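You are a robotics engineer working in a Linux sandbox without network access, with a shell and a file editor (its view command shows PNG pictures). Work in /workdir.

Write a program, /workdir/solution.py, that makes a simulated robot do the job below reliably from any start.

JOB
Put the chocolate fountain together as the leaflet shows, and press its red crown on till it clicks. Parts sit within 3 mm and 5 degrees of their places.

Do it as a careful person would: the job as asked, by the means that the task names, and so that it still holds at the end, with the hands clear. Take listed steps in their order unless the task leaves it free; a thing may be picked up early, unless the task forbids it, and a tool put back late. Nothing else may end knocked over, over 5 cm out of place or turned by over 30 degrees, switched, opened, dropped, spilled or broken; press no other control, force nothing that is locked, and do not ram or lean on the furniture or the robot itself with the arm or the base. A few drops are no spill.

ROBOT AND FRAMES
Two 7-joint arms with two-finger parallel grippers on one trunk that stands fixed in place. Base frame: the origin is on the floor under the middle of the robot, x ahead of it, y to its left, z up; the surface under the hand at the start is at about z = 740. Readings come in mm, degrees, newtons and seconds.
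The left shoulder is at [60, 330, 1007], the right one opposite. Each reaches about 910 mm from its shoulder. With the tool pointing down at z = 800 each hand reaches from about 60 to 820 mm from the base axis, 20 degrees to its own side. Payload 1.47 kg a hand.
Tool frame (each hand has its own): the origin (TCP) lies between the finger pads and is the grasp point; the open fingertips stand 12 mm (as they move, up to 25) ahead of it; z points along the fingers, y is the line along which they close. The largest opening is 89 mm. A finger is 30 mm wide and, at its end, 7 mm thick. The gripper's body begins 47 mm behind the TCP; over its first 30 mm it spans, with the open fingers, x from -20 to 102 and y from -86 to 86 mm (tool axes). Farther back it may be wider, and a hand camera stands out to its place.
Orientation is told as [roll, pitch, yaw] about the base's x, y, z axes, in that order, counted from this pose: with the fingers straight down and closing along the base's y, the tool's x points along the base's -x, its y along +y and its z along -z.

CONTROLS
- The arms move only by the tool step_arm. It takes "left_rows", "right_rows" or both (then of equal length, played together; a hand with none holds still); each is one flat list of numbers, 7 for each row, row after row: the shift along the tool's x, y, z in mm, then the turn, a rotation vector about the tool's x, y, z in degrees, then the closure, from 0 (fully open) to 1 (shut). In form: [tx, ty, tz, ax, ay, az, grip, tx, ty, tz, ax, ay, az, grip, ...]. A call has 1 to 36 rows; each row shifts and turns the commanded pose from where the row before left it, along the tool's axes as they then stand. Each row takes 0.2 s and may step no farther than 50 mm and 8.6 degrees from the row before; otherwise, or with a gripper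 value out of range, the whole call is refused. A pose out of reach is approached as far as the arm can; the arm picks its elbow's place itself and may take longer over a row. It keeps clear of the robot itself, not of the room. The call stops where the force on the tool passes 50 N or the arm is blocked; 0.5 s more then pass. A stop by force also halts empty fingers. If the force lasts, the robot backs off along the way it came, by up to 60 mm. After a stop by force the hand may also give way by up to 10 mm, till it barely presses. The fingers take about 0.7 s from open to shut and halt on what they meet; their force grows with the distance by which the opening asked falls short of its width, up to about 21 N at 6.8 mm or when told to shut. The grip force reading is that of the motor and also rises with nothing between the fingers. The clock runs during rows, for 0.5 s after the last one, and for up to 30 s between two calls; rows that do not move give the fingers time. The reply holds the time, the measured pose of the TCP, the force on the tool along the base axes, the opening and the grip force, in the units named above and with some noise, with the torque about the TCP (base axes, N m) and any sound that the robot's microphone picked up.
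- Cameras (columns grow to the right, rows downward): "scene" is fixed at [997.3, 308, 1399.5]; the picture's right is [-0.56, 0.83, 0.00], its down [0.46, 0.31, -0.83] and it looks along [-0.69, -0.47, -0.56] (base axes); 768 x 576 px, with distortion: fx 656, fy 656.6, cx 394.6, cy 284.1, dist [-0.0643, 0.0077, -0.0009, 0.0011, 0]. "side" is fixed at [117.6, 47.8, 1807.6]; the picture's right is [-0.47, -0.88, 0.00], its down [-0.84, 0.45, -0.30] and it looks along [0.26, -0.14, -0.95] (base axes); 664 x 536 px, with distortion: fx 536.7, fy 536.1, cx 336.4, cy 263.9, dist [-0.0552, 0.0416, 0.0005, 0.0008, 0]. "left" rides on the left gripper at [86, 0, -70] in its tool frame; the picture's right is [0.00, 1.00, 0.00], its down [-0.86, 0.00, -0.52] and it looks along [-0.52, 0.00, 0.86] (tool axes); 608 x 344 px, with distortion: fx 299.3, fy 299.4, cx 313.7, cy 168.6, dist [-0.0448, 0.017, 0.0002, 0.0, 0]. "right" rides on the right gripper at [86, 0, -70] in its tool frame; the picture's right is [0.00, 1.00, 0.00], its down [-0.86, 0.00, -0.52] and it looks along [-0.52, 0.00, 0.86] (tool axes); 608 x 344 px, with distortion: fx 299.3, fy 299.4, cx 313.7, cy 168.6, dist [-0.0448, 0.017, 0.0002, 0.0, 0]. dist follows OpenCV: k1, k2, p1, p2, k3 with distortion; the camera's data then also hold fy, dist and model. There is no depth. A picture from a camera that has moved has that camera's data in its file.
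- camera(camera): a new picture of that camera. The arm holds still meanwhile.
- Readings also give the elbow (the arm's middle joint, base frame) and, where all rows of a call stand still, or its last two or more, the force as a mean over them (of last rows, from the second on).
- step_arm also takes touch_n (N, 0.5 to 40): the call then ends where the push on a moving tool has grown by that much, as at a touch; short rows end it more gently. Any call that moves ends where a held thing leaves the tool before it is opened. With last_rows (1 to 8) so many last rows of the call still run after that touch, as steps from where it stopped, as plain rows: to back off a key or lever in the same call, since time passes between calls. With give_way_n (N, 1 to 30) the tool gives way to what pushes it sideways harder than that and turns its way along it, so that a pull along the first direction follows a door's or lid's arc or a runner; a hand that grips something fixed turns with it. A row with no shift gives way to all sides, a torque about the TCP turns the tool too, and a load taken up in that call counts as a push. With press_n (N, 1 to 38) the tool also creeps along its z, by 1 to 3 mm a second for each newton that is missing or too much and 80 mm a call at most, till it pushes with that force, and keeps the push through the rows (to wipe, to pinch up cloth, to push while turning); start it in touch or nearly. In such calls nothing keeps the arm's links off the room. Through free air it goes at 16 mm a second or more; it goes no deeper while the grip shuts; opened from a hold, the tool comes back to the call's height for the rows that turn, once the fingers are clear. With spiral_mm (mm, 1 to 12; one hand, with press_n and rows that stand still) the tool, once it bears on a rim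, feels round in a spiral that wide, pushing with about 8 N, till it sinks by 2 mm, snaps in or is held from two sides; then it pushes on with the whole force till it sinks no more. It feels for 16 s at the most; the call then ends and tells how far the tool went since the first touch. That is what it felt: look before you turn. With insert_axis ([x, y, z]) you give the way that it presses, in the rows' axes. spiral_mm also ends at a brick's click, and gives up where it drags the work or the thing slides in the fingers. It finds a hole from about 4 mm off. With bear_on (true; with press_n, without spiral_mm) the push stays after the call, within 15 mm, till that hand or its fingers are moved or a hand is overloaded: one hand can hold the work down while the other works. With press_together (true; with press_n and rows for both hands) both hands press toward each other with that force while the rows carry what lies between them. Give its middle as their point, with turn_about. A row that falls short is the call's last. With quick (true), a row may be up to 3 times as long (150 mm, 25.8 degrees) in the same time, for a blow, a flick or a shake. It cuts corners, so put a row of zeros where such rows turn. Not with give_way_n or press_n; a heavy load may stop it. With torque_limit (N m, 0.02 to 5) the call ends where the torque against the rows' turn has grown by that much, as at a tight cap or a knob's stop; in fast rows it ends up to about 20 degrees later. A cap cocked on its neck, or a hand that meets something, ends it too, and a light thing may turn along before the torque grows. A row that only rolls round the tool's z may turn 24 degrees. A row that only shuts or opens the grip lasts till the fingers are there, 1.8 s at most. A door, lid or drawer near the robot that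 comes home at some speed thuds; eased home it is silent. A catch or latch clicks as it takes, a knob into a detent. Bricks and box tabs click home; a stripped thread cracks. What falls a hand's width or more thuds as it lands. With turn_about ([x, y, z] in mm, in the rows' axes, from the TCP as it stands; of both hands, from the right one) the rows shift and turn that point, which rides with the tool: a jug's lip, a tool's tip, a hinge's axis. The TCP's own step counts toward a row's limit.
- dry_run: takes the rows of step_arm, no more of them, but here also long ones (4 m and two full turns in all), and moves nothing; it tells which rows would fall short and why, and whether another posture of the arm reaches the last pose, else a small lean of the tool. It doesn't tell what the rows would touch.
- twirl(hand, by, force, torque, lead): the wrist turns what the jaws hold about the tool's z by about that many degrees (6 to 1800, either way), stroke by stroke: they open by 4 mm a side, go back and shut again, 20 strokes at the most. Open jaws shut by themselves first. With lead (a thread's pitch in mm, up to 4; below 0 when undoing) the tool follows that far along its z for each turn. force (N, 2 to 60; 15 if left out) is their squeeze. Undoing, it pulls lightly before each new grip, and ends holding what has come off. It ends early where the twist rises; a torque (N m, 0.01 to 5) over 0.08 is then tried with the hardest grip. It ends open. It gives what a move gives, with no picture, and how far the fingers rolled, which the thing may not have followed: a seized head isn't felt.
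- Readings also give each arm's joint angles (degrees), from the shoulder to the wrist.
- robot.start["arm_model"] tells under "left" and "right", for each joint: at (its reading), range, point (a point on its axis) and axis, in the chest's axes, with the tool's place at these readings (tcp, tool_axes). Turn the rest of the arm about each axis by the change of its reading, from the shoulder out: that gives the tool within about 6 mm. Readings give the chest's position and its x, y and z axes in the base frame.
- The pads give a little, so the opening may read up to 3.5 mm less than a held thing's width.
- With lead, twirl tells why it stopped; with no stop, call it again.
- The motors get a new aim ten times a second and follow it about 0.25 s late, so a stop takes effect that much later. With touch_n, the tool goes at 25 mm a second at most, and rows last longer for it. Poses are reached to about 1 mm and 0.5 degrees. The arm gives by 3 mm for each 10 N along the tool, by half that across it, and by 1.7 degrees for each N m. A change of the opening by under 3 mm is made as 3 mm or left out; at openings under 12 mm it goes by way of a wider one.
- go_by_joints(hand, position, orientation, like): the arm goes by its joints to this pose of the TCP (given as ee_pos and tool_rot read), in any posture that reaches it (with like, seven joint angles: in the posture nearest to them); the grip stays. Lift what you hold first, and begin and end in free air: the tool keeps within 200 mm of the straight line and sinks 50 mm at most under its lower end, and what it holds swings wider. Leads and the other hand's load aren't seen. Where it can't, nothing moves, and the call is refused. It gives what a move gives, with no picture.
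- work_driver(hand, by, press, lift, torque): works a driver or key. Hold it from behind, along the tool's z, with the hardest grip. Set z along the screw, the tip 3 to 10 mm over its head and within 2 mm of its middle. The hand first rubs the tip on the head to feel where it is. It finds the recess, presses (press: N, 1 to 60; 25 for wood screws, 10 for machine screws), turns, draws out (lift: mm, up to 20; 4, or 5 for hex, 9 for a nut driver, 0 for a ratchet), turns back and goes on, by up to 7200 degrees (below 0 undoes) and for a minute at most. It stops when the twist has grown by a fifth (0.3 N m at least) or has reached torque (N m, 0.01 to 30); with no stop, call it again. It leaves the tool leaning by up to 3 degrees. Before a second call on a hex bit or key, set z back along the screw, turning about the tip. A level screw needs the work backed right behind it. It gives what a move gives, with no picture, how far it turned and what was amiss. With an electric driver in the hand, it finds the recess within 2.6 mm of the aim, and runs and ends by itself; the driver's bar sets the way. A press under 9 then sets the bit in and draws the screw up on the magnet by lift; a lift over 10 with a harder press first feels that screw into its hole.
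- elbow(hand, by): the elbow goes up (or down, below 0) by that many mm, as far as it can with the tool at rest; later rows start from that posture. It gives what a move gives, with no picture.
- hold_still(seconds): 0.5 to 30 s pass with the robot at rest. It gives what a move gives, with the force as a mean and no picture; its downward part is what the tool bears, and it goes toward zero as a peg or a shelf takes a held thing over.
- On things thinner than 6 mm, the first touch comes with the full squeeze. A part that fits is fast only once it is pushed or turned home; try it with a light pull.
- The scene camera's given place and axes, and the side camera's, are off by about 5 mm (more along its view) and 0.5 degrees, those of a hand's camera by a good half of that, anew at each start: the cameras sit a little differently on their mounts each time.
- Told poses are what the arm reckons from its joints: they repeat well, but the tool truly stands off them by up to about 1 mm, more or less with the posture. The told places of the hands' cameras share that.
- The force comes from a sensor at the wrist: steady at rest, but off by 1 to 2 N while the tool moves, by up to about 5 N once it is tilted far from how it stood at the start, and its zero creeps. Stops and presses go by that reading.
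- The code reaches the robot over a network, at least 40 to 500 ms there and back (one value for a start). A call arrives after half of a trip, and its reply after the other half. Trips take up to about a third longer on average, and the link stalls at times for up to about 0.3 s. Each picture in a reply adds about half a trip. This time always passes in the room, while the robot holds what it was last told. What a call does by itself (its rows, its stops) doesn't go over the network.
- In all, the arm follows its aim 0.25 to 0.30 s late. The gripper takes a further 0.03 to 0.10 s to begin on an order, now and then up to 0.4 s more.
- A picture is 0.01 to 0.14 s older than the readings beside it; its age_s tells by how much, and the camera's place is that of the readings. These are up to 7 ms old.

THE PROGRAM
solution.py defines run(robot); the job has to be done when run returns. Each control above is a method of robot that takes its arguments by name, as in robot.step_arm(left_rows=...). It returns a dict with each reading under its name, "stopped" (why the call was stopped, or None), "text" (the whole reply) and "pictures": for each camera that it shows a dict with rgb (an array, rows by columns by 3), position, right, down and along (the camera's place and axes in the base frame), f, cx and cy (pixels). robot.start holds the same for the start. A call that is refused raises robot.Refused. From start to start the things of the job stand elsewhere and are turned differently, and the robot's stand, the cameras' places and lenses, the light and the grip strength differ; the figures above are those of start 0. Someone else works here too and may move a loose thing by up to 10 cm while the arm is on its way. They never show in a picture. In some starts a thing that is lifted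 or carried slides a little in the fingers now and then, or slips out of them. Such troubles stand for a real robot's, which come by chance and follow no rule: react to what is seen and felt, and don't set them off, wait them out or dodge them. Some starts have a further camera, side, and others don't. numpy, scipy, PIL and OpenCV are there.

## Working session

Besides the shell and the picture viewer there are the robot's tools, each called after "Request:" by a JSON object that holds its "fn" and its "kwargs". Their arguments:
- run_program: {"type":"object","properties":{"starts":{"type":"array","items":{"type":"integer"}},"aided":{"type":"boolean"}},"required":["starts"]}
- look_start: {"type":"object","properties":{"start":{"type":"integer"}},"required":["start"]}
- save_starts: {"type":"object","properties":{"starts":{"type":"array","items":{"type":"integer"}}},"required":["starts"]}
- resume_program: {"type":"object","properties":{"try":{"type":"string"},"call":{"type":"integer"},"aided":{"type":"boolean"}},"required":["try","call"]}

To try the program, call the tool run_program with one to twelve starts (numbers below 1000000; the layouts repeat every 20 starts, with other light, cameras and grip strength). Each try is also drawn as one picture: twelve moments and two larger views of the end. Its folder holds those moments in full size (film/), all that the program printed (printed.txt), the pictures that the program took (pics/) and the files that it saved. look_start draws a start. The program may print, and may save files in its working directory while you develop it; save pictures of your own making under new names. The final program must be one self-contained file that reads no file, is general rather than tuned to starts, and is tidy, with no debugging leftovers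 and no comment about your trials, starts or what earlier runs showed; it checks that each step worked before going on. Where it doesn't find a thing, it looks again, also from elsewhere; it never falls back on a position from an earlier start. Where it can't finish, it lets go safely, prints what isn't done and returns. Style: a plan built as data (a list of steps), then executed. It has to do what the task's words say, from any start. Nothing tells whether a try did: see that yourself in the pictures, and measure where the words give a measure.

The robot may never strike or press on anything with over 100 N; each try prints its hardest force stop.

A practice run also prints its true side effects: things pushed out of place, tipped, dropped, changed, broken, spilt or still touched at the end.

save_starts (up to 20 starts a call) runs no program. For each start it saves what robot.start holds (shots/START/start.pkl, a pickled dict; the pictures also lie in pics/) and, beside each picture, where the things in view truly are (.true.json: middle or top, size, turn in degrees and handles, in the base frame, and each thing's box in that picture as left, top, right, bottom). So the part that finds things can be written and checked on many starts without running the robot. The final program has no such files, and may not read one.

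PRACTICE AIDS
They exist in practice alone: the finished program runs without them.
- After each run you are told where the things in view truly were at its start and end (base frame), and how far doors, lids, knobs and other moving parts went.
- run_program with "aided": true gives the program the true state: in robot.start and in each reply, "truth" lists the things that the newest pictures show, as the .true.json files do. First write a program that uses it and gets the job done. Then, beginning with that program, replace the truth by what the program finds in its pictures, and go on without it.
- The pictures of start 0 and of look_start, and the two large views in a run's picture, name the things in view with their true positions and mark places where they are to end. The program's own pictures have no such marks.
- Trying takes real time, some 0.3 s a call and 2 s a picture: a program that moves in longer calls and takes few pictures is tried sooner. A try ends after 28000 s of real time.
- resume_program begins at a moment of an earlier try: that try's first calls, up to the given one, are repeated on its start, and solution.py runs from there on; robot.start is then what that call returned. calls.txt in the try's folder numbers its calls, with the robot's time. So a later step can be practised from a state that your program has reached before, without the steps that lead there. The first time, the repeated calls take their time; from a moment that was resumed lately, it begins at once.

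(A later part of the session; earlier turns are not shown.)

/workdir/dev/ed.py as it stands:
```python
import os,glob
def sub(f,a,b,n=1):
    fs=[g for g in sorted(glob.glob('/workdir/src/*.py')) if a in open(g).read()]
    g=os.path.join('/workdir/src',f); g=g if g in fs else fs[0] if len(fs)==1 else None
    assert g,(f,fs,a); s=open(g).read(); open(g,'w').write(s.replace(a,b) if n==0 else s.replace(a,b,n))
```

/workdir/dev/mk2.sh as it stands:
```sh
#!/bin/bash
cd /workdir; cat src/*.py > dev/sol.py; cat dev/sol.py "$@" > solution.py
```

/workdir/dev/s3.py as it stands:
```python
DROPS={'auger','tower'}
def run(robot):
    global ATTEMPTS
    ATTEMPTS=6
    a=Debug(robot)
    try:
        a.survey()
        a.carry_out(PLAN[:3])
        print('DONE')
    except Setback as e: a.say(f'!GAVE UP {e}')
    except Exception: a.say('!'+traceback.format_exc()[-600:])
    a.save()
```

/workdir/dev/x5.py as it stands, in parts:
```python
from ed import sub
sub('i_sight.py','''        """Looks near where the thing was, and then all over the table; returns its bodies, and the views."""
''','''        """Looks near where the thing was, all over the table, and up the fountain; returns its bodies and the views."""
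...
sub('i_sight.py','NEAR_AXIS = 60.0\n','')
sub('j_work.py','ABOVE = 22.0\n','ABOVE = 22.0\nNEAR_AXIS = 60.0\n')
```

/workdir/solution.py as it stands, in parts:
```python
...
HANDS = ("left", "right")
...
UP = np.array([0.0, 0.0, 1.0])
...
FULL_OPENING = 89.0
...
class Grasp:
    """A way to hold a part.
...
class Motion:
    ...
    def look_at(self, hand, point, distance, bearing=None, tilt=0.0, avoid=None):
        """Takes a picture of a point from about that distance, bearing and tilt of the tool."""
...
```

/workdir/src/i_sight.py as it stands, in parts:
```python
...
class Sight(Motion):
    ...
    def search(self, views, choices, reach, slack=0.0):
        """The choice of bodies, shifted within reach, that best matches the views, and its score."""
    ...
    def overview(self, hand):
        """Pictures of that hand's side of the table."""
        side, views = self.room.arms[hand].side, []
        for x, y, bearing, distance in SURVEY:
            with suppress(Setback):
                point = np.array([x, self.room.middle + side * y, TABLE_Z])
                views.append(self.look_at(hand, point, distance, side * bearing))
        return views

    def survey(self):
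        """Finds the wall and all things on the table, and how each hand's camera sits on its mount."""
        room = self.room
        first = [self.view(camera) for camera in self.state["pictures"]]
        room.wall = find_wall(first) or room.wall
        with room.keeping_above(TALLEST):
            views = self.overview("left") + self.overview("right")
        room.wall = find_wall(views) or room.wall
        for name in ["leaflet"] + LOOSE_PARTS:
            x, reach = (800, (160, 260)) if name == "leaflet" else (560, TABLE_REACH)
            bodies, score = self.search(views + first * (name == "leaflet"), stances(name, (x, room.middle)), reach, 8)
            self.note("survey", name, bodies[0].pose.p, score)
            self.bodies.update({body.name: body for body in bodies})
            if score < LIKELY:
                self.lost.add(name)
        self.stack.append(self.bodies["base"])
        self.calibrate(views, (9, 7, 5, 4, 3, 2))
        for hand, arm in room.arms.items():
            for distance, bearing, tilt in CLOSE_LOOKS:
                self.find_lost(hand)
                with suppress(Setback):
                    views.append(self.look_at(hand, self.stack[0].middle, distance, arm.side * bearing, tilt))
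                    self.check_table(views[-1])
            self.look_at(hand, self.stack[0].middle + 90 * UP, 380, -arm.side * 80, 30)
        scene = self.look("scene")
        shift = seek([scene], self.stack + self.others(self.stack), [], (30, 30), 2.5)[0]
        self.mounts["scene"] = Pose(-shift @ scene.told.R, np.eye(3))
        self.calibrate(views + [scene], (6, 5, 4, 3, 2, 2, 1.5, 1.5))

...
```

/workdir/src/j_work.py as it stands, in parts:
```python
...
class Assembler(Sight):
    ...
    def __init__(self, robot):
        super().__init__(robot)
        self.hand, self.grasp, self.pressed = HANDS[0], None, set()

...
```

Request:
{"fn": "run_program", "kwargs": {"starts": [52,53,55,56], "aided": true}}

```text
start 52: the program ran to its end; ended at 874 s after 502 calls; force stops 0; side effects: none; picture: runs/042_start52/film.png
truly, at the start (base frame, mm): fountain base middle [450.0, 32.0, 789.0], turned -86.0 degrees; fountain basin middle [380.0, 282.0, 758.0], turned -97.0 degrees; fountain auger middle [531.0, 255.0, 827.0], turned -96.0 degrees; fountain tower middle [600.0, 103.0, 820.0], turned 65.0 degrees; large fountain tier middle [454.0, -241.0, 757.0], turned -95.0 degrees; middle fountain tier middle [339.0, -409.0, 755.0], turned 60.0 degrees; small fountain tier middle [300.0, 18.0, 754.0], turned 70.0 degrees; auger guide middle [595.0, -381.0, 756.0], turned -171.0 degrees; fountain crown middle [576.0, -172.0, 755.0], turned -89.0 degrees; drying peg middle [531.0, 255.0, 752.0], turned -96.0 degrees; fountain leaflet middle [800.0, -132.0, 873.0], turned -90.0 degrees
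truly, at the end (base frame, mm): fountain base middle [419.0, -22.0, 789.0], turned -86.0 degrees; fountain basin middle [419.0, -21.0, 821.0], turned -127.0 degrees; fountain auger middle [419.0, -21.0, 901.0], turned -123.0 degrees; fountain tower middle [420.0, -21.0, 886.0], turned 109.0 degrees; large fountain tier middle [419.0, -21.0, 865.0], turned -61.0 degrees; middle fountain tier middle [420.0, -21.0, 898.0], turned 178.0 degrees; small fountain tier middle [420.0, -21.0, 932.0], turned 31.0 degrees; auger guide middle [418.0, -20.0, 987.0], turned -138.0 degrees; fountain crown middle [420.0, -21.0, 969.0], turned -32.0 degrees; drying peg middle [531.0, 255.0, 752.0], turned -96.0 degrees
!178 INJECTED drop of large tier off by 1.6
Trying again: injected.
!211 INJECTED drop of middle tier off by 4.0
Trying again: injected.
!241 INJECTED drop of small tier off by 6.2
Trying again: injected.
!247 420s seated small tier [1.9 -0.14 46.5] 1.06 0.12 TRUE [7.0 4.0] 177.0 tilt 48
!259 440s seated small tier [1.6 0.41 46.1] 1.09 0.09 TRUE [7.0 4.0] 177.0 tilt 48
!272 462s fallen small tier [412.8 -24.9 939.6] 174.6 0.20 err [-13.2 -6.9 -20.4] tilt 48
!272 462s fallen small tier [410.4 -65.8 834.7] 157.0 0.21 err [-15.6 -47.8 -125.3] tilt 48
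!272 462s fallen small tier [425.5 -17.9 960.1] 47.6 0.55 err [-0.51 0.08 0.06] tilt 48
!285 513s fallen small tier [425.5 -18.0 960.0] 47.7 0.58 err [-0.45 -0.01 0.04] tilt 48
!342 INJECTED drop of crown off by 3.6
Trying again: injected.
!348 609s seated crown [0.16 0.36 -1.0] 1.15 0.07 TRUE [-10.0 4.0] 199.0 tilt 34
!364 637s seated crown [0.50 1.2 0.13] 0.36 0.10 TRUE [-10.0 4.0] 199.0 tilt 34
!376 657s fallen crown [408.0 -17.3 970.8] 8.38 0.42 err [-1.00 0.72 -2.2] tilt 34
!388 688s fallen crown [409.3 -17.7 970.1] 15.7 0.50 err [0.32 0.35 -2.9] tilt 34
Trying again: the crown isn't where it was.
!415 734s fallen crown [408.5 -17.5 973.1] 29.2 0.67 err [-0.51 0.53 0.06] tilt 34
!428 765s fallen crown [408.9 -17.5 973.2] 34.1 0.71 err [-0.10 0.47 0.15] tilt 34
!496 INJECTED drop of guide off by 1.1
Trying again: injected.
DONE

start 53: the program ran to its end; ended at 847 s after 486 calls; force stops 0; side effects: none; picture: runs/042_start53/film.png
truly, at the start (base frame, mm): fountain base middle [364.0, 15.0, 789.0], turned -179.0 degrees; fountain basin middle [361.0, 215.0, 758.0], turned 8.0 degrees; fountain auger middle [606.0, 154.0, 827.0], turned -75.0 degrees; fountain tower middle [543.0, 63.0, 820.0], turned -107.0 degrees; large fountain tier middle [342.0, -200.0, 757.0], turned -94.0 degrees; middle fountain tier middle [373.0, -361.0, 755.0], turned 162.0 degrees; small fountain tier middle [509.0, -39.0, 754.0], turned -167.0 degrees; auger guide middle [509.0, -393.0, 756.0], turned 32.0 degrees; fountain crown middle [492.0, -162.0, 755.0], turned -134.0 degrees; fountain leaflet middle [722.0, -222.0, 873.0], turned -90.0 degrees; drying peg middle [606.0, 154.0, 752.0], turned -75.0 degrees
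truly, at the end (base frame, mm): fountain base middle [364.0, 15.0, 789.0], turned -179.0 degrees; fountain basin middle [364.0, 14.0, 821.0], turned -7.0 degrees; fountain auger middle [363.0, 15.0, 901.0], turned -84.0 degrees; fountain tower middle [364.0, 15.0, 886.0], turned -110.0 degrees; large fountain tier middle [363.0, 15.0, 865.0], turned -72.0 degrees; middle fountain tier middle [364.0, 15.0, 898.0], turned -157.0 degrees; small fountain tier middle [364.0, 15.0, 932.0], turned -117.0 degrees; auger guide middle [363.0, 16.0, 987.0], turned 38.0 degrees; fountain crown middle [364.0, 15.0, 969.0], turned 27.0 degrees; drying peg middle [606.0, 154.0, 752.0], turned -75.0 degrees
!168 INJECTED drop of large tier off by 0.8
Trying again: injected.
!200 INJECTED drop of middle tier off by 4.3
Trying again: injected.
!228 INJECTED drop of small tier off by 4.3
Trying again: injected.
!234 383s seated small tier [-0.51 0.14 22.2] 0.86 0.18 TRUE [2.0 -4.0] 178.0 tilt 45
!248 406s seated small tier [0.32 0.88 -0.51] 0.48 0.07 TRUE [2.0 -4.0] 178.0 tilt 45
!262 429s fallen small tier [199.0 80.1 773.9] 121.7 0.23 err [-167.0 69.1 -187.1] tilt 45
!262 429s fallen small tier [364.3 19.5 938.3] 8.17 0.21 err [-1.7 8.5 -22.7] tilt 45
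!262 429s fallen small tier [365.3 10.1 962.4] 45.1 0.55 err [-0.72 -0.86 1.4] tilt 45
!274 477s fallen small tier [366.0 10.6 961.3] 44.8 0.57 err [0.04 -0.41 0.26] tilt 45
!333 INJECTED drop of crown off by 4.3
Trying again: injected.
!364 608s fallen crown [285.4 19.2 794.3] 59.0 0.12 err [-185.6 391.2 39.3] tilt 0
!364 608s fallen crown [282.7 -0.19 804.5] 62.7 0.19 err [-188.3 371.8 49.5] tilt 0
!364 608s fallen crown [316.7 20.6 946.8] 67.7 0.10 err [-154.3 392.6 191.8] tilt 0
!388 674s fallen crown [470.9 -372.5 754.4] 2.82 0.62 err [-0.08 -0.48 -0.55] tilt 0
Trying again: the guide isn't where it was.
!407 731s fallen guide [504.7 -407.9 756.7] 0.67 0.52 err [-1.3 0.12 0.68] tilt 0
!480 INJECTED drop of guide off by 4.3
Trying again: injected.
DONE

start 55: the program ran to its end; ended at 1494 s after 614 calls; force stops 0; side effects: fountain crown on the floor; picture: runs/042_start55/film.png
truly, at the start (base frame, mm): fountain base middle [483.0, 6.0, 789.0], turned -93.0 degrees; fountain basin middle [422.0, 251.0, 758.0], turned -5.0 degrees; fountain auger middle [647.0, 143.0, 827.0], turned -94.0 degrees; fountain tower middle [637.0, -16.0, 820.0], turned -2.0 degrees; large fountain tier middle [440.0, -179.0, 757.0], turned -63.0 degrees; middle fountain tier middle [414.0, -358.0, 755.0], turned -150.0 degrees; small fountain tier middle [600.0, -220.0, 754.0], turned -111.0 degrees; auger guide middle [548.0, -354.0, 756.0], turned 57.0 degrees; fountain crown middle [354.0, -12.0, 755.0], turned 2.0 degrees
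truly, at the end (base frame, mm): fountain base middle [525.0, 56.0, 789.0], turned -97.0 degrees; fountain basin middle [526.0, 56.0, 821.0], turned -5.0 degrees; fountain auger middle [525.0, 57.0, 901.0], turned -88.0 degrees; fountain tower middle [526.0, 56.0, 886.0], turned 6.0 degrees; large fountain tier middle [526.0, 56.0, 865.0], turned -111.0 degrees; middle fountain tier middle [525.0, 56.0, 898.0], turned -132.0 degrees; small fountain tier middle [525.0, 56.0, 932.0], turned -54.0 degrees; auger guide middle [548.0, -354.0, 756.0], turned 57.0 degrees; fountain crown middle [627.0, 102.0, 15.0], turned -93.0 degrees; fountain leaflet middle [813.0, -239.0, 873.0], turned -83.0 degrees; drying peg middle [647.0, 143.0, 752.0], turned -94.0 degrees
ilt 49
!261 504s seated small tier [-0.12 -0.78 -1.8] 1.05 0.03 TRUE [-2.0 -7.0] 169.0 tilt 49
!275 531s fallen small tier [461.9 91.2 793.4] 40.1 0.25 err [-61.1 42.2 -166.6] tilt 49
!288 561s fallen small tier [460.6 95.1 787.7] 40.7 0.10 err [-62.4 46.1 -172.3] tilt 49
!288 561s fallen small tier [494.5 58.8 824.1] 155.9 0.16 err [-28.5 9.8 -135.9] tilt 49
!288 561s fallen small tier [522.4 49.5 960.4] 49.1 0.62 err [-0.57 0.49 0.38] tilt 49
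!301 614s fallen small tier [522.9 49.4 960.0] 49.4 0.64 err [-0.12 0.38 -0.02] tilt 49
!376 INJECTED drop of crown off by 3.3
Trying again: injected.
!405 804s fallen crown [526.6 54.7 938.6] 174.2 0.02 err [-100.4 -47.3 923.6] tilt 0
!405 804s fallen crown [524.4 137.6 800.7] 60.4 0.23 err [-102.6 35.6 785.7] tilt 0
!405 804s fallen crown [575.6 63.1 853.7] 61.5 0.13 err [-51.4 -38.9 838.7] tilt 0
!430 878s fallen crown [531.9 53.7 935.9] 1.50 0.02 err [-95.1 -48.3 920.9] tilt 0
Trying again: the crown can't be found.
!446 938s fallen crown [527.5 140.2 805.3] 62.2 0.29 err [-99.5 38.2 790.3] tilt 0
!459 973s fallen crown [526.6 140.3 806.1] 63.2 0.24 err [-100.4 38.3 791.1] tilt 0
!459 973s fallen crown [504.5 -21.8 806.5] 56.5 0.18 err [-122.5 -123.8 791.5] tilt 0
!459 973s fallen crown [578.1 64.6 854.9] 66.9 0.11 err [-48.9 -37.4 839.9] tilt 0
!485 1050s fallen crown [529.9 55.7 937.4] 174.3 0.00 err [-97.1 -46.3 922.4] tilt 0
Trying again: the crown can't be found.
!501 1110s fallen crown [525.6 140.1 805.3] 62.4 0.30 err [-101.4 38.1 790.3] tilt 0
!516 1150s fallen crown [525.7 140.4 805.7] 63.2 0.28 err [-101.3 38.4 790.7] tilt 0
!516 1150s fallen crown [521.0 138.8 801.7] 62.1 0.29 err [-106.0 36.8 786.7] tilt 0
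!529 1204s fallen crown [513.4 134.8 800.1] 59.6 0.11 err [-113.6 32.8 785.1] tilt 0
!529 1204s fallen crown [575.4 75.3 858.5] 60.1 0.11 err [-51.6 -26.7 843.5] tilt 0
!554 1271s fallen crown [529.8 56.1 936.5] 173.8 0.00 err [-97.2 -45.9 921.5] tilt 0
Trying again: the crown can't be found.
!570 1331s fallen crown [544.1 131.8 791.5] 58.1 0.03 err [-82.9 29.8 776.5] tilt 0
!570 1331s fallen crown [525.9 138.8 799.6] 62.4 0.29 err [-101.1 36.8 784.6] tilt 0
!585 1387s fallen crown [525.2 133.5 798.5] 50.2 0.17 err [-101.8 31.5 783.5] tilt 0
!585 1387s fallen crown [572.2 71.4 863.7] 121.4 0.05 err [-54.8 -30.6 848.7] tilt 0
!611 1457s fallen crown [530.1 56.2 936.9] 175.1 0.00 err [-96.9 -45.8 921.9] tilt 0
Trying again: the crown can't be found.
!GAVE UP 5 attempts to place the crown have failed

start 56: the program ran to its end; ended at 1199 s after 565 calls; force stops 0; side effects: none; picture: runs/042_start56/film.png
truly, at the start (base frame, mm): fountain base middle [451.0, -14.0, 789.0], turned -91.0 degrees; fountain basin middle [365.0, 243.0, 758.0], turned -56.0 degrees; fountain auger middle [608.0, 219.0, 827.0], turned -87.0 degrees; fountain tower middle [646.0, 59.0, 820.0], turned -33.0 degrees; large fountain tier middle [345.0, -174.0, 757.0], turned -94.0 degrees; middle fountain tier middle [357.0, -367.0, 755.0], turned 93.0 degrees; small fountain tier middle [539.0, -149.0, 754.0], turned -91.0 degrees; auger guide middle [518.0, -356.0, 756.0], turned 127.0 degrees; fountain crown middle [519.0, -271.0, 755.0], turned -75.0 degrees; drying peg middle [608.0, 219.0, 752.0], turned -87.0 degrees; fountain leaflet middle [734.0, -213.0, 873.0], turned -83.0 degrees
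truly, at the end (base frame, mm): fountain base middle [451.0, -14.0, 789.0], turned -91.0 degrees; fountain basin middle [451.0, -13.0, 821.0], turned -77.0 degrees; fountain auger middle [451.0, -13.0, 901.0], turned -96.0 degrees; fountain tower middle [451.0, -14.0, 886.0], turned -41.0 degrees; large fountain tier middle [450.0, -13.0, 865.0], turned -81.0 degrees; middle fountain tier middle [451.0, -14.0, 898.0], turned 77.0 degrees; small fountain tier middle [451.0, -13.0, 932.0], turned -103.0 degrees; auger guide middle [451.0, -13.0, 987.0], turned 170.0 degrees; fountain crown middle [451.0, -14.0, 969.0], turned -71.0 degrees; drying peg middle [608.0, 219.0, 752.0], turned -87.0 degrees
!63 go_by_joints STOP stopped (left hand): the held thing left the tool; the commanded pose is now the measured one
Trying again: the left arm was stopped (left hand): the held thing left the tool; the commanded pose is now the measured one.
!77 175s fallen basin [398.4 178.4 758.4] 0.19 0.80 err [0.40 0.42 0.38] tilt 0
!194 INJECTED drop of large tier off by 5.6
Trying again: injected.
!227 INJECTED drop of middle tier off by 5.6
Trying again: injected.
!233 494s seated middle tier [-0.97 0.99 1.2] 1.84 0.08 TRUE [0.00 1.0] 159.0 tilt 43
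!246 521s seated middle tier [-0.21 1.4 1.1] 1.26 0.11 TRUE [0.00 1.0] 159.0 tilt 43
!258 544s fallen middle tier [518.6 161.1 784.8] 48.6 0.16 err [67.6 174.1 -168.2] tilt 43
!258 544s fallen middle tier [441.4 -4.6 815.7] 167.6 0.14 err [-9.6 8.4 -137.3] tilt 43
!258 544s fallen middle tier [450.6 -13.4 952.6] 42.4 0.64 err [-0.39 -0.38 -0.42] tilt 43
!270 596s fallen middle tier [450.6 -13.3 952.5] 42.2 0.65 err [-0.41 -0.27 -0.48] tilt 43
!327 INJECTED drop of small tier off by 5.6
Trying again: injected.
!333 713s seated small tier [1.3 -0.35 28.6] 1.60 0.13 TRUE [-8.0 1.0] 179.0 tilt 43
!347 741s seated small tier [0.74 -0.02 28.4] 1.09 0.14 TRUE [-8.0 1.0] 179.0 tilt 43
!360 766s fallen small tier [437.7 -13.0 959.7] 7.39 0.23 err [-5.3 0.02 -1.3] tilt 43
!360 766s fallen small tier [444.1 -62.6 828.9] 150.6 0.26 err [1.1 -49.6 -132.1] tilt 43
!374 822s fallen small tier [442.1 -65.2 816.4] 150.9 0.16 err [-0.90 -52.2 -144.6] tilt 43
!374 822s fallen small tier [443.3 -13.2 960.8] 43.2 0.63 err [0.30 -0.17 -0.22] tilt 43
!386 857s fallen small tier [443.3 -13.4 960.2] 42.7 0.65 err [0.29 -0.39 -0.79] tilt 43
!448 INJECTED drop of crown off by 1.2
Trying again: injected.
!482 1037s fallen crown [620.3 31.2 753.4] 2.78 0.64 err [0.28 0.18 -1.6] tilt 0
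!559 INJECTED drop of guide off by 4.0
Trying again: injected.
DONE
```

```bash
cd /workdir && rm -rf src_v4 && cp -r src src_v4 && bash dev/mk2.sh dev/dbg.py dev/inj.py dev/s3.py && python -c "import ast;ast.parse(open('solution.py').read());print('ok')"
```

```text
ok
```

Request:
{"fn": "run_program", "kwargs": {"starts": [78,57,58,59], "aided": true}}

```text
start 78: the program ran to its end; ended at 624 s after 297 calls; force stops 0; side effects: none; picture: runs/043_start78/film.png
truly, at the start (base frame, mm): fountain base middle [393.0, 22.0, 789.0], turned -90.0 degrees; fountain basin middle [353.0, 252.0, 758.0], turned -13.0 degrees; fountain auger middle [583.0, 184.0, 827.0], turned -92.0 degrees; fountain tower middle [578.0, 37.0, 820.0], turned 61.0 degrees; large fountain tier middle [361.0, -157.0, 757.0], turned -94.0 degrees; middle fountain tier middle [391.0, -352.0, 755.0], turned 99.0 degrees; small fountain tier middle [582.0, -79.0, 754.0], turned 176.0 degrees; auger guide middle [517.0, -175.0, 756.0], turned 2.0 degrees; fountain crown middle [574.0, -272.0, 755.0], turned -77.0 degrees; drying peg middle [583.0, 184.0, 752.0], turned -92.0 degrees; fountain leaflet middle [764.0, -221.0, 873.0], turned -96.0 degrees
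truly, at the end (base frame, mm): fountain base middle [393.0, 22.0, 789.0], turned -90.0 degrees; fountain basin middle [394.0, 22.0, 821.0], turned -28.0 degrees; fountain auger middle [394.0, 23.0, 901.0], turned -88.0 degrees; fountain tower middle [394.0, 23.0, 886.0], turned -58.0 degrees; large fountain tier middle [361.0, -157.0, 757.0], turned -94.0 degrees; middle fountain tier middle [391.0, -352.0, 755.0], turned 99.0 degrees; small fountain tier middle [582.0, -79.0, 754.0], turned 176.0 degrees; auger guide middle [517.0, -175.0, 756.0], turned 2.0 degrees; fountain crown middle [574.0, -272.0, 755.0], turned -77.0 degrees; drying peg middle [583.0, 184.0, 752.0], turned -92.0 degrees; fountain leaflet middle [764.0, -221.0, 873.0], turned -96.0 degrees
!91 INJECTED drop of auger
Trying again: injected.
!105 220s fallen auger [623.6 35.7 751.7] 89.2 0.42 err [0.61 0.67 -0.27] tilt 90
!116 262s fallen auger [623.4 35.8 751.8] 89.6 0.39 err [0.41 0.81 -0.24] tilt 90
!195 INJECTED drop of tower
Trying again: injected.
!212 432s fallen tower [710.1 51.5 764.0] 90.3 0.45 err [0.09 0.53 -1.0] tilt 90
!228 488s fallen tower [710.0 51.5 764.2] 90.2 0.44 err [0.02 0.55 -0.84] tilt 90
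DONE

start 57: the program ran to its end; ended at 488 s after 280 calls; force stops 0; side effects: none; picture: runs/043_start57/film.png
truly, at the start (base frame, mm): fountain base middle [332.0, 22.0, 789.0], turned 91.0 degrees; fountain basin middle [294.0, 229.0, 758.0], turned -97.0 degrees; fountain auger middle [481.0, 134.0, 827.0], turned -110.0 degrees; fountain tower middle [583.0, 96.0, 820.0], turned 150.0 degrees; large fountain tier middle [537.0, -56.0, 757.0], turned 58.0 degrees; middle fountain tier middle [313.0, -403.0, 755.0], turned -19.0 degrees; small fountain tier middle [474.0, -449.0, 754.0], turned -27.0 degrees; auger guide middle [541.0, -323.0, 756.0], turned 129.0 degrees; fountain crown middle [398.0, -193.0, 755.0], turned 156.0 degrees; drying peg middle [481.0, 134.0, 752.0], turned -110.0 degrees
truly, at the end (base frame, mm): fountain base middle [332.0, 22.0, 789.0], turned 91.0 degrees; fountain basin middle [333.0, 21.0, 821.0], turned -92.0 degrees; fountain auger middle [332.0, 21.0, 901.0], turned 75.0 degrees; fountain tower middle [332.0, 22.0, 886.0], turned 55.0 degrees; large fountain tier middle [537.0, -56.0, 757.0], turned 58.0 degrees; middle fountain tier middle [313.0, -403.0, 755.0], turned -19.0 degrees; small fountain tier middle [474.0, -449.0, 754.0], turned -27.0 degrees; auger guide middle [541.0, -323.0, 756.0], turned 129.0 degrees; fountain crown middle [398.0, -193.0, 755.0], turned 156.0 degrees; drying peg middle [480.0, 133.0, 752.0], turned -110.0 degrees; fountain leaflet middle [749.0, -214.0, 873.0], turned -90.0 degrees
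!89 INJECTED drop of auger
Trying again: injected.
!105 179s fallen auger [474.9 -3.9 751.2] 89.1 0.45 err [0.95 1.1 -0.83] tilt 90
!117 218s fallen auger [474.8 -4.5 751.3] 89.7 0.46 err [0.77 0.46 -0.66] tilt 90
Trying again: the auger has to be gripped afresh.
!210 INJECTED drop of tower
Trying again: injected.
!222 364s fallen tower [499.7 192.6 763.9] 90.3 0.40 err [0.68 0.65 -1.1] tilt 90
!233 409s fallen tower [499.8 192.5 763.7] 90.2 0.44 err [0.75 0.46 -1.3] tilt 90
DONE

start 58: the program ran to its end; ended at 536 s after 276 calls; force stops 0; side effects: none; picture: runs/043_start58/film.png
truly, at the start (base frame, mm): fountain base middle [393.0, 22.0, 789.0], turned -90.0 degrees; fountain basin middle [353.0, 252.0, 758.0], turned -13.0 degrees; fountain auger middle [583.0, 183.0, 827.0], turned -92.0 degrees; fountain tower middle [578.0, 37.0, 820.0], turned 61.0 degrees; large fountain tier middle [361.0, -157.0, 757.0], turned -94.0 degrees; middle fountain tier middle [391.0, -352.0, 755.0], turned 99.0 degrees; small fountain tier middle [582.0, -79.0, 754.0], turned 176.0 degrees; auger guide middle [517.0, -175.0, 756.0], turned 2.0 degrees; fountain crown middle [574.0, -273.0, 755.0], turned -77.0 degrees; drying peg middle [583.0, 183.0, 752.0], turned -92.0 degrees; fountain leaflet middle [764.0, -221.0, 873.0], turned -96.0 degrees
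truly, at the end (base frame, mm): fountain base middle [393.0, 22.0, 789.0], turned -90.0 degrees; fountain basin middle [393.0, 22.0, 821.0], turned -28.0 degrees; fountain auger middle [393.0, 22.0, 901.0], turned -2.0 degrees; fountain tower middle [394.0, 23.0, 886.0], turned -66.0 degrees; large fountain tier middle [361.0, -157.0, 757.0], turned -94.0 degrees; middle fountain tier middle [391.0, -352.0, 755.0], turned 99.0 degrees; small fountain tier middle [582.0, -79.0, 754.0], turned 176.0 degrees; auger guide middle [517.0, -175.0, 756.0], turned 2.0 degrees; fountain crown middle [574.0, -273.0, 755.0], turned -77.0 degrees; fountain leaflet middle [764.0, -221.0, 873.0], turned -96.0 degrees; drying peg middle [584.0, 183.0, 752.0], turned -92.0 degrees
!90 INJECTED drop of auger
Trying again: injected.
!105 197s fallen auger [443.8 134.0 751.4] 89.9 0.36 err [-0.25 0.01 -0.59] tilt 90
!117 239s fallen auger [443.8 134.0 750.8] 90.2 0.40 err [-0.23 -0.04 -1.2] tilt 90
Trying again: the auger has to be gripped afresh.
!208 INJECTED drop of tower
Trying again: injected.
!220 403s fallen tower [524.6 157.7 763.9] 90.4 0.51 err [-0.42 -0.32 -1.1] tilt 90
!232 451s fallen tower [524.6 157.5 763.9] 90.4 0.54 err [-0.44 -0.46 -1.1] tilt 90
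DONE

start 59: the program ran to its end; ended at 495 s after 278 calls; force stops 0; side effects: none; picture: runs/043_start59/film.png
truly, at the start (base frame, mm): fountain base middle [435.0, 3.0, 789.0], turned -4.0 degrees; fountain basin middle [415.0, 210.0, 758.0], turned -165.0 degrees; fountain auger middle [659.0, 91.0, 827.0], turned -73.0 degrees; fountain tower middle [594.0, 1.0, 820.0], turned -29.0 degrees; large fountain tier middle [408.0, -164.0, 757.0], turned -91.0 degrees; middle fountain tier middle [464.0, -382.0, 755.0], turned -1.0 degrees; small fountain tier middle [609.0, -144.0, 754.0], turned 84.0 degrees; auger guide middle [551.0, -236.0, 756.0], turned 78.0 degrees; fountain crown middle [641.0, -305.0, 755.0], turned -71.0 degrees; drying peg middle [659.0, 91.0, 752.0], turned -73.0 degrees
truly, at the end (base frame, mm): fountain base middle [379.0, 20.0, 789.0], turned -1.0 degrees; fountain basin middle [379.0, 19.0, 821.0], turned -165.0 degrees; fountain auger middle [379.0, 20.0, 901.0], turned -86.0 degrees; fountain tower middle [378.0, 19.0, 886.0], turned 91.0 degrees; large fountain tier middle [408.0, -164.0, 757.0], turned -91.0 degrees; middle fountain tier middle [464.0, -382.0, 755.0], turned -1.0 degrees; small fountain tier middle [609.0, -144.0, 754.0], turned 84.0 degrees; auger guide middle [551.0, -236.0, 756.0], turned 78.0 degrees; fountain crown middle [641.0, -305.0, 755.0], turned -71.0 degrees; drying peg middle [659.0, 91.0, 752.0], turned -73.0 degrees
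!107 INJECTED drop of auger
Trying again: injected.
!123 209s fallen auger [667.3 73.4 827.2] 0.22 0.49 err [-0.75 -0.63 0.22] tilt 0
!137 253s fallen auger [667.4 73.6 827.1] 0.09 0.45 err [-0.59 -0.40 0.08] tilt 0
!187 INJECTED drop of tower
Trying again: injected.
!203 345s fallen tower [700.8 -17.4 764.3] 90.2 0.53 err [-0.19 -0.42 -0.72] tilt 90
!217 394s fallen tower [701.0 -17.4 763.8] 90.2 0.50 err [-0.01 -0.36 -1.2] tilt 90
DONE
```

```bash
cd /workdir && python - <<'EOF'
import sys; sys.path.insert(0,'dev')
from ed import sub
sub('j_work.py','self.hand, self.grasp, self.pressed = HANDS[0], None, set()','self.hand, self.grasp, self.pressed = HANDS[0], Grasp(FULL_OPENING, 0, 0), set()')
sub('i_sight.py','''            self.look_at(hand, self.stack[0].middle + 90 * UP, 380, -arm.side * 80, 30)
''','''            with suppress(Setback):
                self.look_at(hand, self.stack[0].middle + 90 * UP, 380, -arm.side * 80, 30)
''')
EOF
python dev/final.py && python -m pyflakes solution.py 2>&1 | head; python - <<'EOF'
import ast,re,collections
s=open('/workdir/solution.py').read(); t=ast.parse(s)
# names defined and never used
words=collections.Counter(re.findall(r'[A-Za-z_]\w*',s))
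for n in ast.walk(t):
    if isinstance(n,(ast.FunctionDef,ast.ClassDef)) and words[n.name]<2: print('unused',n.name)
    if isinstance(n,ast.FunctionDef):
        st={x.id for x in ast.walk(n) if isinstance(x,ast.Name) and isinstance(x.ctx,ast.Store)}|{a.arg for a in n.args.args}
        ld={x.id for x in ast.walk(n) if isinstance(x,ast.Name) and isinstance(x.ctx,ast.Load)}
        if st-ld-{'_','self'}: print(n.name,st-ld-{'_','self'})
for n in t.body:
    if isinstance(n,ast.Assign):
        for x in ast.walk(n.targets[0]):
            if isinstance(x,ast.Name) and words[x.id]<2: print('unused const',x.id)
    if isinstance(n,(ast.Import,ast.ImportFrom)):
        for a in n.names:
            if words[a.asname or a.name]<2: print('unused import',a.name)
print([l for l in s.splitlines() if re.search(r'open\(|truth|pickle|start \d|trial|print\(',l)])
EOF
```

```text
FINAL 1710 lines; long: []
python3.13: No module named pyflakes
unused __matmul__
unused __getitem__
edges {'spacing'}
skin {'up'}
match {'others'}
['    def is_open(self, hand, start, goal, tool_balls, axis):', '        if self.is_open(hand, start, goal, tool_balls, axis):', '                if (a, b) not in checked and not self.is_open(hand, nodes[a], nodes[b], tool_balls, axis):', '                print(f"Trying again: {setback}.")', '        print(f"Stopping: {reason}.")', '    print(f"Not done: {\', \'.join(undone)}." if undone else "The fountain is together, and its crown has clicked.")']
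```

Request:
{"fn": "run_program", "kwargs": {"starts": [104,105,106,107,108,109,110,111,112,113]}}

```text
start 104: the program ran to its end; ended at 587 s after 373 calls; force stops 0; side effects: none; picture: runs/044_start104/film.png
truly, at the start (base frame, mm): fountain base middle [479.0, -40.0, 789.0], turned 16.0 degrees; fountain basin middle [416.0, 223.0, 758.0], turned 37.0 degrees; fountain auger middle [609.0, 181.0, 827.0], turned -84.0 degrees; fountain tower middle [651.0, 64.0, 820.0], turned -74.0 degrees; large fountain tier middle [403.0, -264.0, 757.0], turned -82.0 degrees; middle fountain tier middle [352.0, -430.0, 755.0], turned -46.0 degrees; small fountain tier middle [550.0, -215.0, 754.0], turned -172.0 degrees; auger guide middle [532.0, -342.0, 756.0], turned 132.0 degrees; fountain crown middle [616.0, -334.0, 755.0], turned -19.0 degrees; drying peg middle [609.0, 181.0, 752.0], turned -84.0 degrees; fountain leaflet middle [798.0, -278.0, 873.0], turned -88.0 degrees
truly, at the end (base frame, mm): fountain base middle [479.0, -40.0, 789.0], turned 16.0 degrees; fountain basin middle [478.0, -39.0, 821.0], turned 23.0 degrees; fountain auger middle [478.0, -39.0, 901.0], turned -104.0 degrees; fountain tower middle [478.0, -40.0, 886.0], turned -63.0 degrees; large fountain tier middle [479.0, -40.0, 865.0], turned -111.0 degrees; middle fountain tier middle [478.0, -39.0, 898.0], turned -25.0 degrees; small fountain tier middle [478.0, -40.0, 932.0], turned -163.0 degrees; auger guide middle [478.0, -40.0, 987.0], turned 148.0 degrees; fountain crown middle [478.0, -40.0, 969.0], turned 11.0 degrees; drying peg middle [609.0, 182.0, 752.0], turned -84.0 degrees; fountain leaflet middle [798.0, -278.0, 873.0],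 turned -88.0 degrees
The fountain is together, and its crown has clicked.

start 105: the program ran to its end; ended at 558 s after 328 calls; force stops 0; side effects: none; picture: runs/044_start105/film.png
truly, at the start (base frame, mm): fountain base middle [458.0, 14.0, 789.0], turned -83.0 degrees; fountain basin middle [399.0, 251.0, 758.0], turned 130.0 degrees; fountain auger middle [654.0, 246.0, 827.0], turned -113.0 degrees; fountain tower middle [612.0, -46.0, 820.0], turned 11.0 degrees; large fountain tier middle [376.0, -160.0, 757.0], turned -104.0 degrees; middle fountain tier middle [365.0, -367.0, 755.0], turned 117.0 degrees; small fountain tier middle [514.0, -137.0, 754.0], turned -109.0 degrees; auger guide middle [651.0, -259.0, 756.0], turned -166.0 degrees; fountain crown middle [507.0, -274.0, 755.0], turned -104.0 degrees; drying peg middle [654.0, 246.0, 752.0], turned -113.0 degrees
truly, at the end (base frame, mm): fountain base middle [458.0, 14.0, 789.0], turned -83.0 degrees; fountain basin middle [459.0, 14.0, 821.0], turned 129.0 degrees; fountain auger middle [459.0, 14.0, 901.0], turned -135.0 degrees; fountain tower middle [459.0, 15.0, 886.0], turned 7.0 degrees; large fountain tier middle [458.0, 15.0, 865.0], turned -163.0 degrees; middle fountain tier middle [459.0, 15.0, 898.0], turned 160.0 degrees; small fountain tier middle [459.0, 14.0, 932.0], turned -109.0 degrees; auger guide middle [459.0, 15.0, 987.0], turned -136.0 degrees; fountain crown middle [459.0, 15.0, 969.0], turned -73.0 degrees; drying peg middle [654.0, 246.0, 752.0], turned -113.0 degrees
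The fountain is together, and its crown has clicked.

start 106: the program ran to its end; ended at 526 s after 330 calls; force stops 0; side effects: none; picture: runs/044_start106/film.png
truly, at the start (base frame, mm): fountain base middle [386.0, -51.0, 789.0], turned 87.0 degrees; fountain basin middle [372.0, 148.0, 758.0], turned 82.0 degrees; fountain auger middle [577.0, 163.0, 827.0], turned -117.0 degrees; fountain tower middle [482.0, -249.0, 820.0], turned -60.0 degrees; large fountain tier middle [327.0, -221.0, 757.0], turned -92.0 degrees; middle fountain tier middle [347.0, -460.0, 755.0], turned -14.0 degrees; small fountain tier middle [589.0, 17.0, 754.0], turned 19.0 degrees; auger guide middle [549.0, -365.0, 756.0], turned -13.0 degrees; fountain crown middle [308.0, -348.0, 755.0], turned -111.0 degrees; drying peg middle [577.0, 163.0, 752.0], turned -117.0 degrees
truly, at the end (base frame, mm): fountain base middle [386.0, -51.0, 789.0], turned 87.0 degrees; fountain basin middle [387.0, -51.0, 821.0], turned 82.0 degrees; fountain auger middle [387.0, -51.0, 901.0], turned -139.0 degrees; fountain tower middle [387.0, -51.0, 886.0], turned -33.0 degrees; large fountain tier middle [387.0, -51.0, 865.0], turned -92.0 degrees; middle fountain tier middle [387.0, -52.0, 898.0], turned 17.0 degrees; small fountain tier middle [387.0, -51.0, 932.0], turned 3.0 degrees; auger guide middle [387.0, -51.0, 987.0], turned 16.0 degrees; fountain crown middle [387.0, -51.0, 969.0], turned -86.0 degrees; drying peg middle [576.0, 163.0, 752.0], turned -117.0 degrees
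The fountain is together, and its crown has clicked.

start 107: the program ran to its end; ended at 659 s after 349 calls; force stops 0; side effects: none; picture: runs/044_start107/film.png
truly, at the start (base frame, mm): fountain base middle [424.0, -12.0, 789.0], turned -94.0 degrees; fountain basin middle [372.0, 227.0, 758.0], turned -70.0 degrees; fountain auger middle [559.0, 220.0, 827.0], turned -74.0 degrees; fountain tower middle [573.0, 105.0, 820.0], turned 92.0 degrees; large fountain tier middle [351.0, -177.0, 757.0], turned -89.0 degrees; middle fountain tier middle [360.0, -371.0, 755.0], turned -34.0 degrees; small fountain tier middle [563.0, -193.0, 754.0], turned -26.0 degrees; auger guide middle [607.0, -412.0, 756.0], turned 82.0 degrees; fountain crown middle [482.0, -329.0, 755.0], turned -9.0 degrees; drying peg middle [559.0, 220.0, 752.0], turned -74.0 degrees
truly, at the end (base frame, mm): fountain base middle [424.0, -12.0, 789.0], turned -94.0 degrees; fountain basin middle [424.0, -12.0, 821.0], turned -80.0 degrees; fountain auger middle [424.0, -12.0, 901.0], turned -82.0 degrees; fountain tower middle [424.0, -13.0, 886.0], turned 77.0 degrees; large fountain tier middle [425.0, -12.0, 865.0], turned -93.0 degrees; middle fountain tier middle [424.0, -12.0, 898.0], turned 118.0 degrees; small fountain tier middle [424.0, -12.0, 932.0], turned -12.0 degrees; auger guide middle [424.0, -12.0, 987.0], turned 96.0 degrees; fountain crown middle [424.0, -13.0, 969.0], turned 6.0 degrees; drying peg middle [559.0, 220.0, 752.0], turned -74.0 degrees
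The fountain is together, and its crown has clicked.

start 108: the program ran to its end; ended at 649 s after 334 calls; force stops 0; side effects: none; picture: runs/044_start108/film.png
truly, at the start (base frame, mm): fountain base middle [628.0, 2.0, 789.0], turned -89.0 degrees; fountain basin middle [516.0, 228.0, 758.0], turned -111.0 degrees; fountain auger middle [706.0, 230.0, 827.0], turned -86.0 degrees; fountain tower middle [766.0, 145.0, 820.0], turned 143.0 degrees; large fountain tier middle [561.0, -267.0, 757.0], turned 171.0 degrees; middle fountain tier middle [497.0, -426.0, 755.0], turned -138.0 degrees; small fountain tier middle [709.0, -135.0, 754.0], turned -180.0 degrees; auger guide middle [685.0, -320.0, 756.0], turned 143.0 degrees; fountain crown middle [595.0, -137.0, 755.0], turned -178.0 degrees
truly, at the end (base frame, mm): fountain base middle [628.0, 2.0, 789.0], turned -89.0 degrees; fountain basin middle [628.0, 2.0, 821.0], turned -111.0 degrees; fountain auger middle [629.0, 2.0, 901.0], turned -101.0 degrees; fountain tower middle [628.0, 2.0, 886.0], turned 129.0 degrees; large fountain tier middle [628.0, 2.0, 865.0], turned -139.0 degrees; middle fountain tier middle [628.0, 2.0, 898.0], turned -65.0 degrees; small fountain tier middle [629.0, 2.0, 932.0], turned 159.0 degrees; auger guide middle [628.0, 1.0, 987.0], turned 173.0 degrees; fountain crown middle [628.0, 2.0, 969.0], turned 179.0 degrees; drying peg middle [706.0, 230.0, 752.0], turned -86.0 degrees; fountain leaflet middle [888.0, -199.0, 873.0], turned -94.0 degrees
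The fountain is together, and its crown has clicked.

start 109: the program ran to its end; ended at 548 s after 327 calls; force stops 0; side effects: none; picture: runs/044_start109/film.png
truly, at the start (base frame, mm): fountain base middle [573.0, -11.0, 789.0], turned -177.0 degrees; fountain basin middle [385.0, 220.0, 758.0], turned 95.0 degrees; fountain auger middle [685.0, 192.0, 827.0], turned -107.0 degrees; fountain tower middle [561.0, 123.0, 820.0], turned 75.0 degrees; large fountain tier middle [408.0, -104.0, 757.0], turned -91.0 degrees; middle fountain tier middle [498.0, -321.0, 755.0], turned 5.0 degrees; small fountain tier middle [530.0, -185.0, 754.0], turned -87.0 degrees; auger guide middle [630.0, -203.0, 756.0], turned 95.0 degrees; fountain crown middle [608.0, -297.0, 755.0], turned 6.0 degrees
truly, at the end (base frame, mm): fountain base middle [573.0, -11.0, 789.0], turned -177.0 degrees; fountain basin middle [573.0, -11.0, 821.0], turned 65.0 degrees; fountain auger middle [573.0, -11.0, 901.0], turned -111.0 degrees; fountain tower middle [573.0, -11.0, 886.0], turned 118.0 degrees; large fountain tier middle [573.0, -11.0, 865.0], turned -137.0 degrees; middle fountain tier middle [572.0, -11.0, 898.0], turned 27.0 degrees; small fountain tier middle [572.0, -11.0, 932.0], turned -96.0 degrees; auger guide middle [573.0, -12.0, 987.0], turned 113.0 degrees; fountain crown middle [573.0, -11.0, 969.0], turned 36.0 degrees; drying peg middle [686.0, 192.0, 752.0], turned -107.0 degrees; fountain leaflet middle [827.0, -195.0, 873.0], turned -85.0 degrees
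The fountain is together, and its crown has clicked.

start 110: the program ran to its end; ended at 556 s after 331 calls; force stops 0; side effects: none; picture: runs/044_start110/film.png
truly, at the start (base frame, mm): fountain base middle [458.0, -18.0, 789.0], turned -1.0 degrees; fountain basin middle [402.0, 277.0, 758.0], turned -128.0 degrees; fountain auger middle [701.0, 114.0, 827.0], turned -55.0 degrees; fountain tower middle [502.0, 115.0, 820.0], turned 83.0 degrees; large fountain tier middle [404.0, -185.0, 757.0], turned -88.0 degrees; middle fountain tier middle [429.0, -358.0, 755.0], turned -27.0 degrees; small fountain tier middle [609.0, -109.0, 754.0], turned -9.0 degrees; auger guide middle [581.0, -295.0, 756.0], turned 38.0 degrees; fountain crown middle [337.0, -68.0, 755.0], turned 91.0 degrees
truly, at the end (base frame, mm): fountain base middle [458.0, -18.0, 789.0], turned -1.0 degrees; fountain basin middle [458.0, -18.0, 821.0], turned -158.0 degrees; fountain auger middle [458.0, -19.0, 901.0], turned -72.0 degrees; fountain tower middle [458.0, -19.0, 886.0], turned 68.0 degrees; large fountain tier middle [458.0, -19.0, 865.0], turned -72.0 degrees; middle fountain tier middle [458.0, -18.0, 898.0], turned 2.0 degrees; small fountain tier middle [458.0, -18.0, 932.0], turned 0.0 degrees; auger guide middle [458.0, -20.0, 987.0], turned 68.0 degrees; fountain crown middle [458.0, -19.0, 969.0], turned 91.0 degrees; drying peg middle [701.0, 114.0, 752.0], turned -55.0 degrees
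The fountain is together, and its crown has clicked.

start 111: the program ran to its end; ended at 556 s after 336 calls; force stops 0; side effects: none; picture: runs/044_start111/film.png
truly, at the start (base frame, mm): fountain base middle [578.0, -12.0, 789.0], turned 175.0 degrees; fountain basin middle [461.0, 250.0, 758.0], turned -138.0 degrees; fountain auger middle [697.0, 249.0, 827.0], turned -69.0 degrees; fountain tower middle [431.0, 13.0, 820.0], turned 96.0 degrees; large fountain tier middle [455.0, -175.0, 757.0], turned -90.0 degrees; middle fountain tier middle [469.0, -313.0, 755.0], turned 92.0 degrees; small fountain tier middle [616.0, -159.0, 754.0], turned -77.0 degrees; auger guide middle [621.0, -280.0, 756.0], turned -156.0 degrees; fountain crown middle [491.0, -421.0, 755.0], turned -1.0 degrees; drying peg middle [697.0, 249.0, 752.0], turned -69.0 degrees
truly, at the end (base frame, mm): fountain base middle [578.0, -12.0, 789.0], turned 175.0 degrees; fountain basin middle [578.0, -12.0, 821.0], turned -138.0 degrees; fountain auger middle [578.0, -12.0, 901.0], turned -81.0 degrees; fountain tower middle [577.0, -12.0, 886.0], turned 35.0 degrees; large fountain tier middle [577.0, -12.0, 865.0], turned -119.0 degrees; middle fountain tier middle [577.0, -12.0, 898.0], turned 108.0 degrees; small fountain tier middle [578.0, -13.0, 932.0], turned -77.0 degrees; auger guide middle [578.0, -12.0, 987.0], turned -141.0 degrees; fountain crown middle [577.0, -12.0, 969.0], turned 44.0 degrees; drying peg middle [697.0, 249.0, 752.0], turned -69.0 degrees; fountain leaflet middle [850.0, -174.0, 873.0], turned -100.0 degrees
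The fountain is together, and its crown has clicked.

start 112: the program ran to its end; ended at 738 s after 380 calls; force stops 0; side effects: none; picture: runs/044_start112/film.png
truly, at the start (base frame, mm): fountain base middle [450.0, 32.0, 789.0], turned -86.0 degrees; fountain basin middle [380.0, 282.0, 758.0], turned -97.0 degrees; fountain auger middle [531.0, 255.0, 827.0], turned -96.0 degrees; fountain tower middle [600.0, 103.0, 820.0], turned 65.0 degrees; large fountain tier middle [454.0, -241.0, 757.0], turned -95.0 degrees; middle fountain tier middle [339.0, -409.0, 755.0], turned 60.0 degrees; small fountain tier middle [300.0, 18.0, 754.0], turned 70.0 degrees; auger guide middle [595.0, -381.0, 756.0], turned -171.0 degrees; fountain crown middle [576.0, -172.0, 755.0], turned -89.0 degrees; drying peg middle [531.0, 255.0, 752.0], turned -96.0 degrees
truly, at the end (base frame, mm): fountain base middle [450.0, 32.0, 789.0], turned -86.0 degrees; fountain basin middle [451.0, 32.0, 821.0], turned -112.0 degrees; fountain auger middle [451.0, 32.0, 901.0], turned -111.0 degrees; fountain tower middle [451.0, 33.0, 886.0], turned 79.0 degrees; large fountain tier middle [451.0, 33.0, 865.0], turned -110.0 degrees; middle fountain tier middle [453.0, 33.0, 898.0], turned 117.0 degrees; small fountain tier middle [451.0, 32.0, 932.0], turned 147.0 degrees; auger guide middle [450.0, 33.0, 987.0], turned -175.0 degrees; fountain crown middle [451.0, 33.0, 969.0], turned -74.0 degrees; drying peg middle [531.0, 255.0, 752.0], turned -96.0 degrees; fountain leaflet middle [800.0, -132.0, 873.0], turned -90.0 degrees
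Trying again: the tower has left the fingers.
Trying again: the right arm was stopped (right hand): the held thing left the tool; the commanded pose is now the measured one.
The fountain is together, and its crown has clicked.

start 113: the program ran to its end; ended at 653 s after 353 calls; force stops 0; side effects: none; picture: runs/044_start113/film.png
truly, at the start (base frame, mm): fountain base middle [364.0, 15.0, 789.0], turned -179.0 degrees; fountain basin middle [361.0, 215.0, 758.0], turned 8.0 degrees; fountain auger middle [606.0, 154.0, 827.0], turned -75.0 degrees; fountain tower middle [543.0, 63.0, 820.0], turned -107.0 degrees; large fountain tier middle [342.0, -200.0, 757.0], turned -94.0 degrees; middle fountain tier middle [373.0, -361.0, 755.0], turned 162.0 degrees; small fountain tier middle [509.0, -39.0, 754.0], turned -167.0 degrees; auger guide middle [509.0, -393.0, 756.0], turned 32.0 degrees; fountain crown middle [492.0, -162.0, 755.0], turned -134.0 degrees; drying peg middle [606.0, 154.0, 752.0], turned -75.0 degrees; fountain leaflet middle [722.0, -222.0, 873.0], turned -90.0 degrees
truly, at the end (base frame, mm): fountain base middle [364.0, 15.0, 789.0], turned -179.0 degrees; fountain basin middle [365.0, 14.0, 821.0], turned 23.0 degrees; fountain tower middle [364.0, 15.0, 886.0], turned -111.0 degrees; large fountain tier middle [363.0, 15.0, 865.0], turned -75.0 degrees; middle fountain tier middle [364.0, 15.0, 898.0], turned -165.0 degrees; small fountain tier middle [364.0, 15.0, 932.0], turned -152.0 degrees; auger guide middle [364.0, 14.0, 987.0], turned 76.0 degrees; fountain crown middle [364.0, 15.0, 969.0], turned -134.0 degrees; drying peg middle [606.0, 154.0, 752.0], turned -75.0 degrees
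Trying again: the middle tier has left the fingers.
The fountain is together, and its crown has clicked.
```

```bash
cd /workdir && ls runs/044_start112 && cat runs/044_start112/printed.txt && grep -n -i "left the tool\|heard" runs/044_start112/calls.txt | head; head -c 600 runs/044_start112/calls.txt; ls runs/044_start112/film | head -30
```

```text
calls.txt
film
film.png
pics
printed.txt
solution.py
Trying again: the tower has left the fingers.
Trying again: the right arm was stopped (right hand): the held thing left the tool; the commanded pose is now the measured one.
The fountain is together, and its crown has clicked.
1 2.3 s go_by_joints
2 4.2 s go_by_joints
3 4.5 s camera
4 6.7 s go_by_joints
5 8.6 s go_by_joints
6 8.8 s camera
7 11.2 s go_by_joints
8 13.2 s go_by_joints
9 15.2 s go_by_joints
10 17.3 s go_by_joints
11 19.5 s go_by_joints
12 19.8 s camera
13 22.0 s go_by_joints
14 24.0 s go_by_joints
15 24.3 s camera
16 26.3 s go_by_joints
17 28.0 s go_by_joints
18 28.3 s camera
19 30.8 s go_by_joints
20 33.0 s go_by_joints
21 35.2 s go_by_joints
22 37.4 s go_by_joints
23 37.7 s camera
24 70.0 s go_by_joints
25 72.2 s go_by_joints
26 74.4 s go_by_joints
27 76.6 s go_by_joints
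28 76.9 s camera
29 79.4 s go_00_0s.png
01_70s.png
02_109s.png
03_151s.png
04_200s.png
05_295s.png
06_349s.png
07_461s.png
08_557s.png
09_612s.png
10_693s.png
11_738s.png
```

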